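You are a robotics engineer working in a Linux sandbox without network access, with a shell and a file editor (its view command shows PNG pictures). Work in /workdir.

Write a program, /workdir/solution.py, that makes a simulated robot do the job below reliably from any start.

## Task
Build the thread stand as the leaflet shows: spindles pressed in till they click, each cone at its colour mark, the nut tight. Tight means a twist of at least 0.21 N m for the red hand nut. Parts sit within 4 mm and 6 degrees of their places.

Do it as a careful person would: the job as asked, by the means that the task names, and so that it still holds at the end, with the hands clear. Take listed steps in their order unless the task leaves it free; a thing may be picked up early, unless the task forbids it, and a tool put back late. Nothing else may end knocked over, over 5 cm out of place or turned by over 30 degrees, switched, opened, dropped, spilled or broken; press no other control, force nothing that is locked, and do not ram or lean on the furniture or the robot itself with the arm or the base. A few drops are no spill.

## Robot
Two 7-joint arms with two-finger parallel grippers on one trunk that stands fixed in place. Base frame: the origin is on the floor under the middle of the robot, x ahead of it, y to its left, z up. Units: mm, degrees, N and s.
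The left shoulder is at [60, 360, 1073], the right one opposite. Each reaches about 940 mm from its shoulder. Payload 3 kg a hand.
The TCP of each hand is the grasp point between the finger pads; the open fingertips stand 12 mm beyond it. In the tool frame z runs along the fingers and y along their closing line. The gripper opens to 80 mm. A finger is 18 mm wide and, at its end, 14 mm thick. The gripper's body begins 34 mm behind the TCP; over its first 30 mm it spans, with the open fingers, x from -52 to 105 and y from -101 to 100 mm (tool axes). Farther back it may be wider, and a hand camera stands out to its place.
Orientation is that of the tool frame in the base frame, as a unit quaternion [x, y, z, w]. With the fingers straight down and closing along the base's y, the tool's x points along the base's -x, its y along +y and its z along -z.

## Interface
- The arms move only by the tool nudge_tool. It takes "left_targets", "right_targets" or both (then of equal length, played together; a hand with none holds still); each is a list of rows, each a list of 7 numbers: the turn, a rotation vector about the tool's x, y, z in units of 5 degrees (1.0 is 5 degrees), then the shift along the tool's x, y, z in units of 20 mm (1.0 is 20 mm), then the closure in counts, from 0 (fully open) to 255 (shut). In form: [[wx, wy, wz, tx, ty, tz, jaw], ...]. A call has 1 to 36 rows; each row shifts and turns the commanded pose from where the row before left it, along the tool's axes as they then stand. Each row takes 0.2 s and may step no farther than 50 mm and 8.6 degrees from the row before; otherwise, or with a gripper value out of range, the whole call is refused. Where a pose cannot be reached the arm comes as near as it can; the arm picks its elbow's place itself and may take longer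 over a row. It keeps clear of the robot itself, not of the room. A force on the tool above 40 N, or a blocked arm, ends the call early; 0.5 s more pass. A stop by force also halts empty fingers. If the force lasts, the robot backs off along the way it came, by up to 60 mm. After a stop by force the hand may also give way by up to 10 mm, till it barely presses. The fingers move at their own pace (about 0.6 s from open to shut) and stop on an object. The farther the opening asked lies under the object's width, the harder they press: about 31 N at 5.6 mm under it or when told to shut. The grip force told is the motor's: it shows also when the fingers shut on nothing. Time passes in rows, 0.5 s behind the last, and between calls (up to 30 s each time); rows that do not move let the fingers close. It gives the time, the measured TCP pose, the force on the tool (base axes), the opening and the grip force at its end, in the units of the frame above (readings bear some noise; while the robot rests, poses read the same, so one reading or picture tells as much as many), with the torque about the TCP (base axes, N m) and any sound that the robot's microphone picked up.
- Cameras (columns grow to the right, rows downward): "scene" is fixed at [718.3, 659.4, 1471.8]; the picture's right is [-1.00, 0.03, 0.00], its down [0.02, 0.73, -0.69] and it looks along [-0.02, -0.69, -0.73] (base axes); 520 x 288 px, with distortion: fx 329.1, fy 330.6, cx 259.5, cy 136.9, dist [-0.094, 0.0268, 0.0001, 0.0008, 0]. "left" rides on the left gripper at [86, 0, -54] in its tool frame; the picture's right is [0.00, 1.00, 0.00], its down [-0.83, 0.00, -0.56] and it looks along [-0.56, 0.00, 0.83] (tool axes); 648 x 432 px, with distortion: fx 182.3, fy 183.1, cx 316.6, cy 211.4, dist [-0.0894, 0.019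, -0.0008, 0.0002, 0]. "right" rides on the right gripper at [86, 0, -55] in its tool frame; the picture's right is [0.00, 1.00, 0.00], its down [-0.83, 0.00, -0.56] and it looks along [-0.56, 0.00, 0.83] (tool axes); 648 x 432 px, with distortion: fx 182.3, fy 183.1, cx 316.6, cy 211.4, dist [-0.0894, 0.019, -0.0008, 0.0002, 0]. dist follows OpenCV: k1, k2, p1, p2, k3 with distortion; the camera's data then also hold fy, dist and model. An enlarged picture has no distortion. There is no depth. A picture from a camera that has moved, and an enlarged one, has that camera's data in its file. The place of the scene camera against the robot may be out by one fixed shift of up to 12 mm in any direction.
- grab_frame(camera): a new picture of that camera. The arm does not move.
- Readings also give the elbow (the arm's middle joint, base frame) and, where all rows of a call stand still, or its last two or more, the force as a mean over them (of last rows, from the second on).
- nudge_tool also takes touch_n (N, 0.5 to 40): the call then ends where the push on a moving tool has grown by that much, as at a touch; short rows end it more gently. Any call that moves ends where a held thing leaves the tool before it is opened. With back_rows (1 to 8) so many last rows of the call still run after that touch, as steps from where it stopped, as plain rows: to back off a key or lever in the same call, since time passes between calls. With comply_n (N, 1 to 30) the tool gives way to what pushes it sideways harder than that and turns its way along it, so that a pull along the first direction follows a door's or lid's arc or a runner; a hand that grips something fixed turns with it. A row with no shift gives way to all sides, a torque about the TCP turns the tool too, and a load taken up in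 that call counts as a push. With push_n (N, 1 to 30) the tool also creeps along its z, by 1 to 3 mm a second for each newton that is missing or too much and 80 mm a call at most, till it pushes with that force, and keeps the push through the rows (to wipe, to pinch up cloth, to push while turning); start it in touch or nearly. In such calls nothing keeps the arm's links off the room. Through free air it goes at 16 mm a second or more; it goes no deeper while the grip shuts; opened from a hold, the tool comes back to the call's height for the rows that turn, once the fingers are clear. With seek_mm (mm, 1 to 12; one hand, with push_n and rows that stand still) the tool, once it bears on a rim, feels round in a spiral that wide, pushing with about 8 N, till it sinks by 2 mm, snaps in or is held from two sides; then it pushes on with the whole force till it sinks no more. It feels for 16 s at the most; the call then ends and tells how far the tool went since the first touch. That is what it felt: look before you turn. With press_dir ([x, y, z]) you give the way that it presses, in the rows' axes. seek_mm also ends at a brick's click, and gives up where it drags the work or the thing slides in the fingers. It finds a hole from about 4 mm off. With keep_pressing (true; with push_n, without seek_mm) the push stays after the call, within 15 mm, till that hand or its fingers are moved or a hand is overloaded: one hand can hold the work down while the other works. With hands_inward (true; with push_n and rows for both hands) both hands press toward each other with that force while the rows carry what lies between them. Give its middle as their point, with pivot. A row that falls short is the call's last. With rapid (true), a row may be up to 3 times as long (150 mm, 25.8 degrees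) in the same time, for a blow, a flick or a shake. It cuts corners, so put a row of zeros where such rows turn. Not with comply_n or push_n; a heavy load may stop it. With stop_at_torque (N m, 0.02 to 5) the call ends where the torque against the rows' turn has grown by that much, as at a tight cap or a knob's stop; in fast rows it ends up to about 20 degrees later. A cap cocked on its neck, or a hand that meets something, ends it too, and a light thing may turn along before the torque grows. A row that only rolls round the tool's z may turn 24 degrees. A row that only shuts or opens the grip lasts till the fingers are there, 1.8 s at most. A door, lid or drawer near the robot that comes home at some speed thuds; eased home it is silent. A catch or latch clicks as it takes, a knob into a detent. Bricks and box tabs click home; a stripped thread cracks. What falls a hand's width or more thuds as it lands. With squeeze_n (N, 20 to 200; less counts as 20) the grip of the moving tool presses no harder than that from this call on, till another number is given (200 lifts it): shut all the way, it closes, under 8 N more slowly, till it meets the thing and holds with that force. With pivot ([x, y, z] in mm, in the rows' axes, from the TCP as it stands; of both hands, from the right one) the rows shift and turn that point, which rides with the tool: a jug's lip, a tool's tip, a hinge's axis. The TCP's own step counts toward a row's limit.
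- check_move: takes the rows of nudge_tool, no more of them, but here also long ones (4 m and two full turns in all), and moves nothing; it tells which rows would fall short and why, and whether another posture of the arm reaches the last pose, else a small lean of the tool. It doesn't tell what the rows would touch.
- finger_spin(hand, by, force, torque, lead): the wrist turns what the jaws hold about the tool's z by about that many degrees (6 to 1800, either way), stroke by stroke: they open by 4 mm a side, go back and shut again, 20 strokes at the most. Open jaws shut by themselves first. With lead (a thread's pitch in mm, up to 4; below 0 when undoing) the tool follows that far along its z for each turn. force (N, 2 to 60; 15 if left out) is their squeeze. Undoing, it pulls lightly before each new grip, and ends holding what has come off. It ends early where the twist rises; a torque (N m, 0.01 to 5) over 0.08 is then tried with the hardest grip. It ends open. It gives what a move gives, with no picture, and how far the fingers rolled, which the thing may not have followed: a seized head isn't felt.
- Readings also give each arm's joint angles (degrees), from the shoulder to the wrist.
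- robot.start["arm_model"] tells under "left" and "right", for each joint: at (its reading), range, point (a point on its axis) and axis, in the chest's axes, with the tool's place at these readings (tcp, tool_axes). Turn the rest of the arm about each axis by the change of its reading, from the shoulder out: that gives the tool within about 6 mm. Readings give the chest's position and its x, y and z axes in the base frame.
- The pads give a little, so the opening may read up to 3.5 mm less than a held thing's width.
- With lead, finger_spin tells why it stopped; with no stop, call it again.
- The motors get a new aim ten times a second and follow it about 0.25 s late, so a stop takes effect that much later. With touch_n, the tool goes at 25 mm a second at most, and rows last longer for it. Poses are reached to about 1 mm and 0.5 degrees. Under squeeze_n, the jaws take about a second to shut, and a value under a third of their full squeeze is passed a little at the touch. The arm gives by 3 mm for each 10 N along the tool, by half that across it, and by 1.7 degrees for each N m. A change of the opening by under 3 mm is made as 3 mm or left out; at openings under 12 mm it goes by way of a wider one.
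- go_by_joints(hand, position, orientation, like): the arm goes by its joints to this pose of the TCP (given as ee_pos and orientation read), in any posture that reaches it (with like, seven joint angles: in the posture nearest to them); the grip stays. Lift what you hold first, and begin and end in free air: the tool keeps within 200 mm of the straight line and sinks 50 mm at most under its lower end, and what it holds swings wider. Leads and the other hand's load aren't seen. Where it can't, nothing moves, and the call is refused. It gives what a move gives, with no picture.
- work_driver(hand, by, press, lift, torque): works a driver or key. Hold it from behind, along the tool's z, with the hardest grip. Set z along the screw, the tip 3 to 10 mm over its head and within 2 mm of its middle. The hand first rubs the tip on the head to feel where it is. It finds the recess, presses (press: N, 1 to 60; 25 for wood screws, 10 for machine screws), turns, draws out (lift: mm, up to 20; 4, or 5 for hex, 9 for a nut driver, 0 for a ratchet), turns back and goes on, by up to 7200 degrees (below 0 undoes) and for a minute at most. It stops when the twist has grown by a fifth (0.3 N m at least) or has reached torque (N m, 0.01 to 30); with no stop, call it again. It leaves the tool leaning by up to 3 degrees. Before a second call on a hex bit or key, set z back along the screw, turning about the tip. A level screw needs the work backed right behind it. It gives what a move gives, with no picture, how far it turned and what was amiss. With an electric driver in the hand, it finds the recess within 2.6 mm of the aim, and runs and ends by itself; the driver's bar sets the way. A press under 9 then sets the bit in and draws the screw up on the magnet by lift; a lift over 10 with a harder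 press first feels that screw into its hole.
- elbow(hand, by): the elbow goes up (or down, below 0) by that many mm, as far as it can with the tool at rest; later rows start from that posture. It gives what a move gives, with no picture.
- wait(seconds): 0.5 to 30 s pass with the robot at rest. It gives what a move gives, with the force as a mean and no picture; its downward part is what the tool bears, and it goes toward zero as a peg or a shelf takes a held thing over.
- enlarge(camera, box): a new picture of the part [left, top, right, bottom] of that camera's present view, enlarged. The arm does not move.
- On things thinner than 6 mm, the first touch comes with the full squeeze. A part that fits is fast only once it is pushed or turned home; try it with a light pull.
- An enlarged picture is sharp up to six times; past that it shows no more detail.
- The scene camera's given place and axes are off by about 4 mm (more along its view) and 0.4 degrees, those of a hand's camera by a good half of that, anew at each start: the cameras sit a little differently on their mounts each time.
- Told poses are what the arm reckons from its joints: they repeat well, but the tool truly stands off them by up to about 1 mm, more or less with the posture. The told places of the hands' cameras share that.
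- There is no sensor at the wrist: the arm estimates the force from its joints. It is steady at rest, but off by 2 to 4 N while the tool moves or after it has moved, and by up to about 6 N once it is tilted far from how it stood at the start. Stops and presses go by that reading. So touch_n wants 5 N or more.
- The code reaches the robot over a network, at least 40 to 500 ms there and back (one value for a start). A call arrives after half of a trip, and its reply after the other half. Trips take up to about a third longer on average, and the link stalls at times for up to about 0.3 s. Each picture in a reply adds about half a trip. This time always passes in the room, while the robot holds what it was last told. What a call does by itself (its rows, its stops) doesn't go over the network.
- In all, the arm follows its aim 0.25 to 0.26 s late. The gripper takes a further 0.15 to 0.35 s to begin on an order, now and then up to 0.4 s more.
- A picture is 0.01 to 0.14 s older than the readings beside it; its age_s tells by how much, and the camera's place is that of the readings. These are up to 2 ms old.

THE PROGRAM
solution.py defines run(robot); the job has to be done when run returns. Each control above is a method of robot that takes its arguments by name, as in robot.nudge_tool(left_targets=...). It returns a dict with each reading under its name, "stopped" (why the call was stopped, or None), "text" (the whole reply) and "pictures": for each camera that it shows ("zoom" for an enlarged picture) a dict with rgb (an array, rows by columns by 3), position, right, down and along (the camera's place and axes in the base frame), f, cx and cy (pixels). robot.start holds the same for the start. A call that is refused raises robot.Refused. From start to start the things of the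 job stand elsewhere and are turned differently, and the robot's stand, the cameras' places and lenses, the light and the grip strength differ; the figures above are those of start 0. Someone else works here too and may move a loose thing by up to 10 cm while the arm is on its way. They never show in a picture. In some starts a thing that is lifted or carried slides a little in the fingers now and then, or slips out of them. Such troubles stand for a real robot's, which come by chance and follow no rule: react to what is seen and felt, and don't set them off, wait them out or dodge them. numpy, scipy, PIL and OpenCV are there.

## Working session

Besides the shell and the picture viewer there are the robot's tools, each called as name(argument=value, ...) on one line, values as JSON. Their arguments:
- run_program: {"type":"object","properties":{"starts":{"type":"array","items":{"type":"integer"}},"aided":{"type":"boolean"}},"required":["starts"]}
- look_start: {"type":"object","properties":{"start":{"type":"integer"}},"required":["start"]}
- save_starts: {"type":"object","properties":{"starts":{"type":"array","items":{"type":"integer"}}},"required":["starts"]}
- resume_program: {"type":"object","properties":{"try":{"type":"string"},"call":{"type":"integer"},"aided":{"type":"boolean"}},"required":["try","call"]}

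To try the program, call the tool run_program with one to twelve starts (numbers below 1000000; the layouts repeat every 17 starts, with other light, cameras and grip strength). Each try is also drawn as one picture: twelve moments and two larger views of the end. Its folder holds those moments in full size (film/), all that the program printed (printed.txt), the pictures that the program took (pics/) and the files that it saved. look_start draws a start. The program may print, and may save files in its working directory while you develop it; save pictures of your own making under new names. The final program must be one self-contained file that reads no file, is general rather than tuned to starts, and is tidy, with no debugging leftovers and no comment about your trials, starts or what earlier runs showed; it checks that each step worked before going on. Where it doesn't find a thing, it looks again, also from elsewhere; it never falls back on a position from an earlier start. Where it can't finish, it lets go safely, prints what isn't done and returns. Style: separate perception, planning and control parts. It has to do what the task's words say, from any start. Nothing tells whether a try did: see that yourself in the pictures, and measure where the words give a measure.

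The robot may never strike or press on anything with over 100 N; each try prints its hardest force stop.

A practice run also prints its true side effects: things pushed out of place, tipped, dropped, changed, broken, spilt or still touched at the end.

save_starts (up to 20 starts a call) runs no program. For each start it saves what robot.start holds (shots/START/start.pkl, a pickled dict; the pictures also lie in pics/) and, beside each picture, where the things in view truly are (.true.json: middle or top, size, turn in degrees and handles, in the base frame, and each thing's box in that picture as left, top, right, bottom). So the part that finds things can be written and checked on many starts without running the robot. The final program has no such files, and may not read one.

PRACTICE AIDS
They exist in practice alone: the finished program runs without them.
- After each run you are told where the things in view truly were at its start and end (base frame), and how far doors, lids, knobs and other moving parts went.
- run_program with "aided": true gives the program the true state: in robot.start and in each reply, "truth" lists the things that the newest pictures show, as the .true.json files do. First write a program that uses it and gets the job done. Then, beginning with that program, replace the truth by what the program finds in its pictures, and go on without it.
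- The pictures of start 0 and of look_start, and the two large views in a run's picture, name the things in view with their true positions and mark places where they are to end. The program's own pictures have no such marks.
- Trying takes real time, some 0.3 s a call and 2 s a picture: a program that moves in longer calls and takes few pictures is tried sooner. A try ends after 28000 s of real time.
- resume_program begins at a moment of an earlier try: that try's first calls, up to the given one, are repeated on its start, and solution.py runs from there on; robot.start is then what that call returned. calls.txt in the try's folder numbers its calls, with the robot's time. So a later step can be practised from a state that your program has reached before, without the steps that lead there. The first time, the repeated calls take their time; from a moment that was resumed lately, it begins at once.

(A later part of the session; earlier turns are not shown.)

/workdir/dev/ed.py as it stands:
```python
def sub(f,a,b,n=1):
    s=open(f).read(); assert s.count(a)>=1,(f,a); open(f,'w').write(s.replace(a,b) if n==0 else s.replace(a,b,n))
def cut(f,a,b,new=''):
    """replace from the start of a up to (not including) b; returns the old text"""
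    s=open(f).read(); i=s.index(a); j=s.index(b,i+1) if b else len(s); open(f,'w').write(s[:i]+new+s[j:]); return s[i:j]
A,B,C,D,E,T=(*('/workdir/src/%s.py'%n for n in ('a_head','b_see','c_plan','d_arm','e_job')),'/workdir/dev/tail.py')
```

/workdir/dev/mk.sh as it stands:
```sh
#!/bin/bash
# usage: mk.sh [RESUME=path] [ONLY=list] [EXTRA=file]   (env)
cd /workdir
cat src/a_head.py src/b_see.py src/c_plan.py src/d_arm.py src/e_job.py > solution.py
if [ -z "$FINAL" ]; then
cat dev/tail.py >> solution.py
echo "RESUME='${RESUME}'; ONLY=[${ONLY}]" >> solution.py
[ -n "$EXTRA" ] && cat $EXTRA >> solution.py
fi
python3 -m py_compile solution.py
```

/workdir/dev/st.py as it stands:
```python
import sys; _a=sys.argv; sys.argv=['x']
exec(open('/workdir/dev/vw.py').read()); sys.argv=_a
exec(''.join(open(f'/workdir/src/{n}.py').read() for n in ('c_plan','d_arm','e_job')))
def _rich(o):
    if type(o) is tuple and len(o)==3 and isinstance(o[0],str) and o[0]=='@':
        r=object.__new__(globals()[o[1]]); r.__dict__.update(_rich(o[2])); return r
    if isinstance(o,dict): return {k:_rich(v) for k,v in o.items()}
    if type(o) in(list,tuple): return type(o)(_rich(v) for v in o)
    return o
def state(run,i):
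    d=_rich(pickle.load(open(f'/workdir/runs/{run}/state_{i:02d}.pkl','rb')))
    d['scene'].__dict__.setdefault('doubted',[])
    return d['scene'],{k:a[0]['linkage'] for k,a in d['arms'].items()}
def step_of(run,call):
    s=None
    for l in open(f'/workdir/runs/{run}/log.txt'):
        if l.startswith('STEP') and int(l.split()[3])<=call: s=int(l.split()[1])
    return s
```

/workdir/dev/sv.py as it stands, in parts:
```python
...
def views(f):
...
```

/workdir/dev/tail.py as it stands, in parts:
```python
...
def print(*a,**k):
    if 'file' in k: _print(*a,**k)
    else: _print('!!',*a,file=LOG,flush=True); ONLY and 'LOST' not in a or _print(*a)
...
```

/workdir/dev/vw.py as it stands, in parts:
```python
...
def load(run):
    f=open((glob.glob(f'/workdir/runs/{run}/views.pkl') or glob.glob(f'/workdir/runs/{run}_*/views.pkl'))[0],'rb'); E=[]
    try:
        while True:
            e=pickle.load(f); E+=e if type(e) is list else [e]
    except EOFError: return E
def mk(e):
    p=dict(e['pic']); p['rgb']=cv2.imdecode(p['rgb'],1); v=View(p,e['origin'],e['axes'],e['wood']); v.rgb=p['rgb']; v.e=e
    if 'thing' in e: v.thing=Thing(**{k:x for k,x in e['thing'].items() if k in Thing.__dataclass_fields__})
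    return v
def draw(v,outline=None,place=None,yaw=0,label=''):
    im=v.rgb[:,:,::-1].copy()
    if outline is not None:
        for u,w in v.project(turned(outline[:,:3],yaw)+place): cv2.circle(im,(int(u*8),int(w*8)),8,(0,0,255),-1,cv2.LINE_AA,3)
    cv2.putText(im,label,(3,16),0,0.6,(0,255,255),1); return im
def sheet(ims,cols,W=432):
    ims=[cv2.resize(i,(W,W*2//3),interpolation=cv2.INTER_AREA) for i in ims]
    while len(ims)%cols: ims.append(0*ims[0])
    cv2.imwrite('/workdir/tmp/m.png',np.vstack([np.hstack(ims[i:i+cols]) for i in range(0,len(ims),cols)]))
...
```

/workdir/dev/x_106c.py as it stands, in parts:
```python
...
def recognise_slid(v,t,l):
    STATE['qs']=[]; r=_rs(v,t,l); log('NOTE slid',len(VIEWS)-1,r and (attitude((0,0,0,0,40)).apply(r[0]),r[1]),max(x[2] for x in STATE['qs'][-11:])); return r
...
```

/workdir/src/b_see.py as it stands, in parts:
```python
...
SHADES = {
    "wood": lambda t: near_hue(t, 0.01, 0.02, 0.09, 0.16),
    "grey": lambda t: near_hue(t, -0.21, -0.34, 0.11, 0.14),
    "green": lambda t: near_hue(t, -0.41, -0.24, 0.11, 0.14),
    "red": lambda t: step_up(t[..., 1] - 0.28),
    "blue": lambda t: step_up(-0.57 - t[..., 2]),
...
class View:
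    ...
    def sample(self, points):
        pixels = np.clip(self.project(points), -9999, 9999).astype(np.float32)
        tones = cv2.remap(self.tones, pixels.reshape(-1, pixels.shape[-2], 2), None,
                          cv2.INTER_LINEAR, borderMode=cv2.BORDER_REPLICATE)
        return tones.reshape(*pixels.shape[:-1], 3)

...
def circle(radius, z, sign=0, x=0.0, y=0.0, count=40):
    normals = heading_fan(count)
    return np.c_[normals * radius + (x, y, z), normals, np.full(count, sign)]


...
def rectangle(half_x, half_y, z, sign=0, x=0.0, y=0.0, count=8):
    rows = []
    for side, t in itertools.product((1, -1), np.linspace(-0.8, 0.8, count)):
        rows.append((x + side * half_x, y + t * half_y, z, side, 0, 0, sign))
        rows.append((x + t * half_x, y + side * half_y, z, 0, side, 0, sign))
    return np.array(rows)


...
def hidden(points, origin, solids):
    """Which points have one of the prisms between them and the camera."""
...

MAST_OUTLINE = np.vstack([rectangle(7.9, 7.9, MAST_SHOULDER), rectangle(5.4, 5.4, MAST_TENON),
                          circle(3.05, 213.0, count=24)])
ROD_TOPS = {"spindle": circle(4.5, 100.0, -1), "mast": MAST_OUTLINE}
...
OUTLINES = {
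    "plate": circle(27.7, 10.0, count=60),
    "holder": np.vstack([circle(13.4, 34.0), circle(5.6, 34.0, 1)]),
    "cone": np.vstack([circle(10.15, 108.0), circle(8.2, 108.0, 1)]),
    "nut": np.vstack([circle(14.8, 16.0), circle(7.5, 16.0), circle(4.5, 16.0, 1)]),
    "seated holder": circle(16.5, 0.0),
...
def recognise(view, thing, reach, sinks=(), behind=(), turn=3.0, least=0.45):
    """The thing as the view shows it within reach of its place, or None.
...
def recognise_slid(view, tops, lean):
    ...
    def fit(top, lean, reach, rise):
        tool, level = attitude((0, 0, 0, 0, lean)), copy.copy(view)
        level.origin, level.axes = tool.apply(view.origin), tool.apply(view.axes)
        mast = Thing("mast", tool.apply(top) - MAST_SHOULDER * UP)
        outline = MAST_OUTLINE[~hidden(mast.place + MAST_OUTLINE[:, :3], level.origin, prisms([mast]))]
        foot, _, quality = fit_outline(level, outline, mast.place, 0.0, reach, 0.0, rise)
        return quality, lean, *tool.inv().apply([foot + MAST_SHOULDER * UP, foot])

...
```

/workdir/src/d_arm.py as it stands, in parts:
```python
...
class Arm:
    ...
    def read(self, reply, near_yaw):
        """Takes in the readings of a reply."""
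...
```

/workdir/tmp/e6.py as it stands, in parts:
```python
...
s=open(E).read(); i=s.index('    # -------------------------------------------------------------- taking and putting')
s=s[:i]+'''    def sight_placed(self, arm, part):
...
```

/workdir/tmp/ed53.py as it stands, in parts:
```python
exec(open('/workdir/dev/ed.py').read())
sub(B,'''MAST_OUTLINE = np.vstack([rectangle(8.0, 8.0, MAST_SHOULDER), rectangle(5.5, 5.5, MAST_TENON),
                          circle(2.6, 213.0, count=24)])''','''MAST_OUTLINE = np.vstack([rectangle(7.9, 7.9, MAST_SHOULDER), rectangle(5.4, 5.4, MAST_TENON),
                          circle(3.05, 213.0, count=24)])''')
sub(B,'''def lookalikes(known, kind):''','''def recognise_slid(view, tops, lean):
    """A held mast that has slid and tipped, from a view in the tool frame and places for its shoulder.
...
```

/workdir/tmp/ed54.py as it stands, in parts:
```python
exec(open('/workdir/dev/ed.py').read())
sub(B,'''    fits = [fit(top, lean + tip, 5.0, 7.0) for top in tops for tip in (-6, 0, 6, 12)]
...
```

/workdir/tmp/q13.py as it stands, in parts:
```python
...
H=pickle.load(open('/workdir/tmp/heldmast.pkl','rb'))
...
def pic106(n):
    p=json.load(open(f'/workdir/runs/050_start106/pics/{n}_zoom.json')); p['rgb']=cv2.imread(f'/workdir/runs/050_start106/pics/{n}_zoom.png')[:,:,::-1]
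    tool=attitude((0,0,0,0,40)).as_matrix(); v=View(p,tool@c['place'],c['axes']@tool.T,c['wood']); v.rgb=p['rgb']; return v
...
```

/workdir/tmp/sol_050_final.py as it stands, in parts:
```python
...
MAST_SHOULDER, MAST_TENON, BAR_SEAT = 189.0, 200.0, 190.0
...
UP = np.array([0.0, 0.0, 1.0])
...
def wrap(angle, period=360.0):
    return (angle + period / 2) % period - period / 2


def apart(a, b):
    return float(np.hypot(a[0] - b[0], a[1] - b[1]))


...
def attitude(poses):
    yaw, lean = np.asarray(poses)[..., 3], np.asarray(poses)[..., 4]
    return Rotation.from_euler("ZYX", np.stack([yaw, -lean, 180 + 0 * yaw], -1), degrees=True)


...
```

```bash
cd /workdir; cat > tmp/q20.py <<'E'
exec(open('/workdir/dev/st.py').read())
import glob
cv2.setNumThreads(2)
OLD=np.vstack([rectangle(8.0,8.0,189),rectangle(5.5,5.5,200),circle(2.6,213.0,count=24)]); NEW=MAST_OUTLINE
_fo=fit_outline; QS=[]
def fit_outline(*a,**k):
    r=_fo(*a,**k); QS.append(r); return r
rows=[]; ims=[]
for d in sorted(glob.glob('/workdir/runs/04[0-8]_start*/views.pkl')):
    f=open(d,'rb')
    while True:
        try: e=pickle.load(f)
        except EOFError: break
        if e.get('thing',{}).get('kind')!='mast' or e['thing']['place'][2]<700 or not e['truth']: continue
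        T=[t for t in e['truth'] if 'mast' in t['name'] and apart(t['centre'],e['thing']['place'])<10 and t['tilt']<1]
        if not T: continue
        v=mk(e); out=[]
        for o in (OLD,NEW):
            OUTLINES['mast']=o; QS.clear(); r=recognise(v,v.thing,8.0); p,y,q=QS[0]
            out+= [bool(r),*(p-T[0]['centre'])[:2],wrap(y-T[0]['yaw'],90),q]
            if not r and len(ims)<6: ims.append(draw(v,o,p,y,d.split('/')[3]+(' old' if o is OLD else ' new'))); print(d.split('/')[3],o is NEW,v.thing.place,p,q,T[0]['centre'],SHADES['steel'](v.sample(circle(2.0,213)[:,:3]+p)).mean(),v.sample(circle(2.0,213)[:,:3]+p).mean(0))
        rows.append(out)
r=np.array(rows,float); print(len(r),'mean',r.mean(0),'\nstd',r.std(0),'\nmax',np.abs(r).max(0))
if ims: sheet(ims,3)
E
time python3 tmp/q20.py
```

```text
048_start254 True [768.09  20.62 756.  ] [767.92  21.12 756.  ] 0.560057880129765 [768.0, 21.0, 862.0] 0.31780952 [ 0.69 -0.32 -0.43]
96 mean [ 1.    0.36  0.01 -0.02  0.57  0.99  0.16  0.04 -0.03  0.67] 
std [0.   0.55 0.62 0.54 0.05 0.1  0.41 0.54 1.41 0.06] 
max [1.   1.67 1.77 2.06 0.64 1.   1.04 1.6  5.69 0.78]
real	0m18.640s
user	0m15.893s
sys	0m3.371s
```

```bash
cd /workdir; cat > tmp/q21.py <<'E'
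__name__='x'
exec(open('/workdir/tmp/q13.py').read())
_fo=fit_outline; QS=[]
def fit_outline(*a,**k):
    r=_fo(*a,**k); QS.append(r); return r
V=[]
for d in sorted(glob.glob('/workdir/runs/04[0-8]_start*/views.pkl')):
    f=open(d,'rb')
    while True:
        try: e=pickle.load(f)
        except EOFError: break
        if e.get('thing',{}).get('kind')!='mast' or e['thing']['place'][2]<700 or not e['truth']: continue
        T=[t for t in e['truth'] if 'mast' in t['name'] and apart(t['centre'],e['thing']['place'])<10 and t['tilt']<1]
        if T: V.append((mk(e),T[0]))
def toolview(v,lean):
    T=attitude((0,0,0,0,lean)).inv(); w=copy.copy(v); w.origin,w.axes=T.apply(v.origin),T.apply(v.axes); return w
A=attitude((0,0,0,0,40)); tops=A.inv().apply([(a,0,21-s) for a in (8,16) for s in (0,12,24,36)])
S=[toolview(pic106(n),40) for n in (474,492,522)]+[toolview(mk(load('053_start106')[1]),0)]
for a,b,c in ((8,5.5,2.6),(8,5.5,3.05),(8,5.4,3.05),(7.9,5.5,3.05),(8.1,5.6,3.05),(7.9,5.4,3.05)):
    MAST_OUTLINE=OUTLINES['mast']=np.vstack([rectangle(a,a,189),rectangle(b,b,200),circle(c,213.0,count=24)]); rows=[]
    for v,T in V:
        QS.clear(); r=recognise(v,v.thing,8.0); p,y,q=QS[0]; rows.append([bool(r),*(p-T['centre'])[:2],wrap(y-T['yaw'],90),q])
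    r=np.array(rows,float); s=[]
    for w in S:
        QS.clear(); x=recognise_slid(w,tops,40.0); s.append((x and x[1],round(max(q[2] for q in QS[-11:]),2)))
    print(a,b,c,'mean',r.mean(0),'std',r.std(0)[1:],'max',np.abs(r).max(0)[1:4],'minq',r[:,4].min().round(2),s)
E
time python3 tmp/q21.py
```

```text
8 5.5 2.6 mean [ 1.    0.36  0.01 -0.02  0.57] std [0.55 0.62 0.54 0.05] max [1.67 1.77 2.06] minq 0.45 [(40.0, 0.62), (46.0, 0.62), (41.0, 0.63), (None, 0.48)]
8 5.5 3.05 mean [0.99 0.15 0.02 0.01 0.68] std [0.44 0.59 1.61 0.09] max [1.61 1.72 5.69] minq 0.48 [(45.0, 0.77), (34.0, 0.67), (46.0, 0.8), (None, 0.47)]
8 5.4 3.05 mean [0.99 0.14 0.04 0.14 0.67] std [0.42 0.53 1.57 0.07] max [1.07 1.61 5.69] minq 0.51 [(45.0, 0.74), (34.0, 0.68), (46.0, 0.78), (None, 0.46)]
7.9 5.5 3.05 mean [0.99 0.17 0.02 0.01 0.68] std [0.44 0.58 1.32 0.08] max [1.57 1.72 5.31] minq 0.5 [(45.0, 0.76), (33.0, 0.66), (46.0, 0.77), (None, 0.48)]
8.1 5.6 3.05 mean [ 1.    0.15  0.01 -0.13  0.67] std [0.43 0.63 1.33 0.09] max [1.09 1.72 6.19] minq 0.49 [(45.0, 0.77), (45.0, 0.79), (46.0, 0.81), (None, 0.48)]
7.9 5.4 3.05 mean [ 0.99  0.16  0.04 -0.03  0.67] std [0.41 0.54 1.41 0.06] max [1.04 1.6  5.69] minq 0.52 [(45.0, 0.74), (45.0, 0.75), (46.0, 0.76), (None, 0.46)]
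real	1m19.536s
user	1m12.462s
sys	0m7.178s
```

```bash
cd /workdir; python3 - <<'E'
exec(open('/workdir/dev/ed.py').read())
sub(B,'''MAST_OUTLINE = np.vstack([rectangle(7.9, 7.9, MAST_SHOULDER), rectangle(5.4, 5.4, MAST_TENON),
                          circle(3.05, 213.0, count=24)])''','''MAST_OUTLINE = np.vstack([rectangle(8.0, 8.0, MAST_SHOULDER), rectangle(5.5, 5.5, MAST_TENON),
                          circle(2.6, 213.0, count=24)])
MAST_END_ON = np.vstack([rectangle(7.9, 7.9, MAST_SHOULDER), rectangle(5.4, 5.4, MAST_TENON),
                         circle(3.05, 213.0, count=24)])''')
sub(B,'''outline = MAST_OUTLINE[~hidden(mast.place + MAST_OUTLINE[:, :3], level.origin''','''outline = MAST_END_ON[~hidden(mast.place + MAST_END_ON[:, :3], level.origin''')
E
diff -r tmp/src_048 src; awk 'length>110' src/*.py; EXTRA=dev/x_106b.py dev/mk.sh
```

```text
diff -r tmp/src_048/b_see.py src/b_see.py
171a172,173
> MAST_END_ON = np.vstack([rectangle(7.9, 7.9, MAST_SHOULDER), rectangle(5.4, 5.4, MAST_TENON),
>                          circle(3.05, 213.0, count=24)])
350a353,372
> 
> 
> def recognise_slid(view, tops, lean):
>     """A held mast that has slid and tipped, from a view in the tool frame and places for its shoulder.
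> 
>     Returns its foot and the lean of the hand that sets it upright, or None.
>     """
>     def fit(top, lean, reach, rise):
>         tool, level = attitude((0, 0, 0, 0, lean)), copy.copy(view)
>         level.origin, level.axes = tool.apply(view.origin), tool.apply(view.axes)
>         mast = Thing("mast", tool.apply(top) - MAST_SHOULDER * UP)
>         outline = MAST_END_ON[~hidden(mast.place + MAST_END_ON[:, :3], level.origin, prisms([mast]))]
>         foot, _, quality = fit_outline(level, outline, mast.place, 0.0, reach, 0.0, rise)
>         return quality, lean, *tool.inv().apply([foot + MAST_SHOULDER * UP, foot])
> 
>     rough = [fit(top, lean + tip, 5.0, 7.0) for top in tops for tip in (-6, 0, 6, 12)]
>     _, lean, top, _ = max(rough, key=lambda fit: fit[0])
>     fine = [fit(top, lean + tip, 1.0, 2.0) for tip in range(-5, 6)]
>     quality, lean, _, foot = max(fine, key=lambda fit: fit[0])
>     return (foot, lean) if quality > 0.62 else None
diff -r tmp/src_048/d_arm.py src/d_arm.py
148a149,155
>     def sight_slid(self, hold):
>         """Looks for the held mast toward the fingertips. Returns its foot and lean, or None."""
>         slides = [(ahead, 0, MAST_SHOULDER - sink) for ahead in (8, 16) for sink in (0, 12, 24, 36)]
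>         tops = hold.foot + attitude((0, 0, 0, 0, hold.lean)).inv().apply(slides)
>         points = np.vstack([tops + (x, y, 0) for x in (-8, 30) for y in (-8, 8)])
>         return recognise_slid(self.camera.close_up(points, np.zeros(3), np.eye(3)), tops, hold.lean)
> 
diff -r tmp/src_048/e_job.py src/e_job.py
11a12
>     slid: bool = False
16a18,20
>     def is_away(self, pose):
>         return np.abs(np.delete(pose - self.origin, 2)).max() > 3
> 
294c298,303
<         foot = (arm.sight_held(expected, hold.lean, 8.0, sinks) or expected).place
---
>         seen = arm.sight_held(expected, hold.lean, 8.0, sinks)
>         askew = kind == "mast" and not seen and arm.sight_slid(hold)
>         if askew:
>             hold.foot, hold.lean, hold.slid = *askew, True
>             raise Trouble("the mast has slid to the fingertips")
>         foot = (seen or expected).place
469a479,497
>     def lower_held(self, arm):
>         """Carries the held part to the pose for leaving it, and lowers it till it bears on something."""
>         hold = arm.hold
>         if hold.is_away(arm.pose):
>             pose = shifted(hold.origin, (sag(hold.thing.kind) + 5) * UP)
>             pose[2] = safe_height(self.scene, arm.linkage, pose[None], arm.gap, hold.cargo(), 0.0)
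>             self.travel(arm, pose)
>         arm.lower(hold.origin[2] - (15 if hold.slid else 2))
> 
>     def set_aside(self, arm):
>         """Lowers the held part on the free table. Returns whether there is room for that."""
>         hold = arm.hold
>         spare = plan_set_down(self.scene, arm.linkage, hold)
>         if spare:
>             hold.thing.place, hold.origin = spare
>             hold.thing.yaw = hold.origin[3] + hold.turn
>             self.lower_held(arm)
>         return bool(spare)
> 
471c499
<         """Sets a squat part on the free table, where it comes to lie flat, and any other where it was.
---
>         """Leaves the held part where it was taken, or on the free table if it may not come to rest there.
472a501
>         That goes for a squat part, and for a rod that has slid or misses its hole.
478,485c507,511
<         if np.abs(np.delete(arm.pose - hold.origin, 2)).max() > 3:
<             spare = hold.thing.kind in TILTS and plan_set_down(self.scene, arm.linkage, hold)
<             if spare:
<                 hold.thing.place, hold.origin = spare
<             pose = hold.origin.copy()
<             pose[2] = safe_height(self.scene, arm.linkage, pose[None], arm.gap, hold.cargo(), 0.0)
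<             self.travel(arm, pose)
<         arm.lower(hold.origin[2] - 2)
---
>         unsteady = hold.slid or (hold.thing.kind in TILTS and hold.is_away(arm.pose))
>         if not (unsteady and self.set_aside(arm)):
>             self.lower_held(arm)
>             if self.scene.hole_of(hold.thing) and arm.locate(hold.foot)[2] > TABLE + RACK_FLOOR + 10:
>                 self.set_aside(arm)
```

resume_program(try="050_start106", call=417)

```text
start 106: the program ran to its end; ended at 1491 s after 249 calls; force stops 0; side effects: none; picture: runs/055_start106/film.png
truly, at the start (base frame, mm): stand base middle [816.0, 12.0, 762.0], turned -101.0 degrees; black cone plate middle [647.0, -214.0, 745.0], turned -83.0 degrees; cone holder middle [653.0, 155.0, 757.0], turned -119.0 degrees; red thread cone middle [615.0, 288.0, 794.0], turned -127.0 degrees; black cone plate middle [561.0, -273.0, 745.0], turned -100.0 degrees; cone holder middle [652.0, 91.0, 757.0], turned -92.0 degrees; white thread cone middle [896.0, 255.0, 794.0], turned -89.0 degrees; black cone plate middle [729.0, -223.0, 745.0], turned -97.0 degrees; cone holder middle [636.0, -4.0, 757.0], turned -63.0 degrees; blue thread cone middle [807.0, 349.0, 794.0], turned -96.0 degrees; black cone plate middle [725.0, -339.0, 745.0], turned -73.0 degrees; cone holder middle [623.0, -97.0, 757.0], turned -110.0 degrees; yellow thread cone middle [732.0, 264.0, 794.0], turned -70.0 degrees; square mast middle [811.0, -208.0, 851.0], turned -74.0 degrees; thread guide bar middle [563.0, -70.0, 746.0], turned -89.0 degrees; spindle middle [824.0, -252.0, 795.0], turned -74.0 degrees
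truly, at the end (base frame, mm): stand base middle [816.0, 12.0, 762.0], turned -101.0 degrees; black cone plate middle [848.0, 132.0, 777.0], turned -54.0 degrees; red thread cone middle [845.0, 133.0, 836.0], turned -97.0 degrees; black cone plate middle [834.0, 62.0, 777.0], turned -61.0 degrees; white thread cone middle [836.0, 62.0, 836.0], turned -105.0 degrees; black cone plate middle [801.0, -111.0, 777.0], turned -116.0 degrees; blue thread cone middle [817.0, -40.0, 836.0], turned -122.0 degrees; black cone plate middle [815.0, -40.0, 777.0], turned -44.0 degrees; yellow thread cone middle [803.0, -112.0, 836.0], turned -84.0 degrees; square mast middle [824.0, 11.0, 862.0], turned -8.0 degrees; thread guide bar middle [824.0, 11.0, 952.0], turned -102.0 degrees; red hand nut middle [824.0, 11.0, 966.0], turned -173.0 degrees; pin block middle [836.0, -295.0, 752.0], turned -74.0 degrees
the mast has slid to the fingertips
Trying again: the mast slipped out of the fingers.
[]
```

```bash
cd /workdir; cat > tmp/q22.py <<'E'
__name__='x'
exec(open('/workdir/tmp/q13.py').read())
_fo=fit_outline; QS=[]
def fit_outline(*a,**k):
    r=_fo(*a,**k); QS.append(r); return r
def toolview(v,lean):
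    T=attitude((0,0,0,0,lean)).inv(); w=copy.copy(v); w.origin,w.axes=T.apply(v.origin),T.apply(v.axes); return w
A=attitude((0,0,0,0,40))
S=[toolview(pic106(n),40) for n in (474,492,522)]+[mk(load(r)[1]) for r in('053_start106','055_start106')]
def go(w,aheads,base=np.array([0,0,-168.])):
    tops=A.inv().apply([base+(a,0,189-s) for a in aheads for s in (0,12,24,36)]); QS.clear(); x=recognise_slid(w,tops,40.0)
    b=max(QS[-11:],key=lambda q:q[2])
    if not x: return (None,round(b[2],2))
    top=A.apply(x[0]+attitude((0,0,0,0,x[1])).inv().apply(189*UP))-base
    return (x[1],round(top[0],1),round(b[2],2))
for aheads in ((8,16),(12,20)):
    print(aheads,[go(w,aheads) for w in S])
    print('  normal',[go(toolview(mk(e),40),aheads,mk(e).thing.place) for r,i,h,e,e2 in H[::4]])
E
time python3 tmp/q22.py
```

```text
(8, 16) [(45.0, np.float64(15.1), 0.74), (45.0, np.float64(16.0), 0.75), (46.0, np.float64(16.3), 0.76), (45.0, np.float64(15.1), 0.78), (46.0, np.float64(13.8), 0.73)]
  normal [(29.0, np.float64(1.9), 0.66), (30.0, np.float64(1.4), 0.67), (31.0, np.float64(0.9), 0.67), (29.0, np.float64(2.2), 0.64), (38.0, np.float64(2.0), 0.67), (29.0, np.float64(1.3), 0.63), (None, 0.53), (38.0, np.float64(1.6), 0.66), (38.0, np.float64(1.3), 0.66), (38.0, np.float64(1.3), 0.64), (29.0, np.float64(2.1), 0.62), (None, 0.62), (36.0, np.float64(2.0), 0.65), (38.0, np.float64(1.6), 0.63), (None, 0.61), (29.0, np.float64(2.2), 0.66), (None, 0.62), (37.0, np.float64(2.4), 0.63)]
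(12, 20) [(45.0, np.float64(15.1), 0.74), (45.0, np.float64(16.0), 0.75), (46.0, np.float64(16.3), 0.76), (45.0, np.float64(15.2), 0.78), (45.0, np.float64(15.0), 0.76)]
  normal [(None, 0.49), (None, 0.53), (None, 0.52), (None, 0.39), (None, 0.42), (None, 0.5), (None, 0.49), (None, 0.49), (None, 0.42), (None, 0.43), (None, 0.47), (None, 0.5), (None, 0.44), (None, 0.43), (None, 0.41), (None, 0.54), (None, 0.47), (None, 0.53)]
real	0m55.832s
user	0m53.465s
sys	0m2.319s
```

```bash
cd /workdir; python3 - <<'E'
exec(open('/workdir/dev/ed.py').read())
sub(D,'for ahead in (8, 16) for','for ahead in (12, 20) for')
sub(B,'(foot, lean) if quality > 0.62','(foot, lean) if quality > 0.65')
E
FINAL=1 dev/mk.sh; awk 'length>110' solution.py; python3 -m pyflakes solution.py 2>&1 | head; grep -nE "open\(|pickle|truth|import " solution.py; md5sum solution.py; cp solution.py tmp/sol_056_final.py; rm -rf tmp/src_056; cp -r src tmp/src_056
```

```text
python3.13: No module named pyflakes
6:import copy
7:import itertools
8:import re
9:from dataclasses import dataclass
11:import cv2
12:import numpy as np
13:from scipy.spatial.transform import Rotation
64760b065cf9e407b4dc8d88affc55d5  solution.py
```

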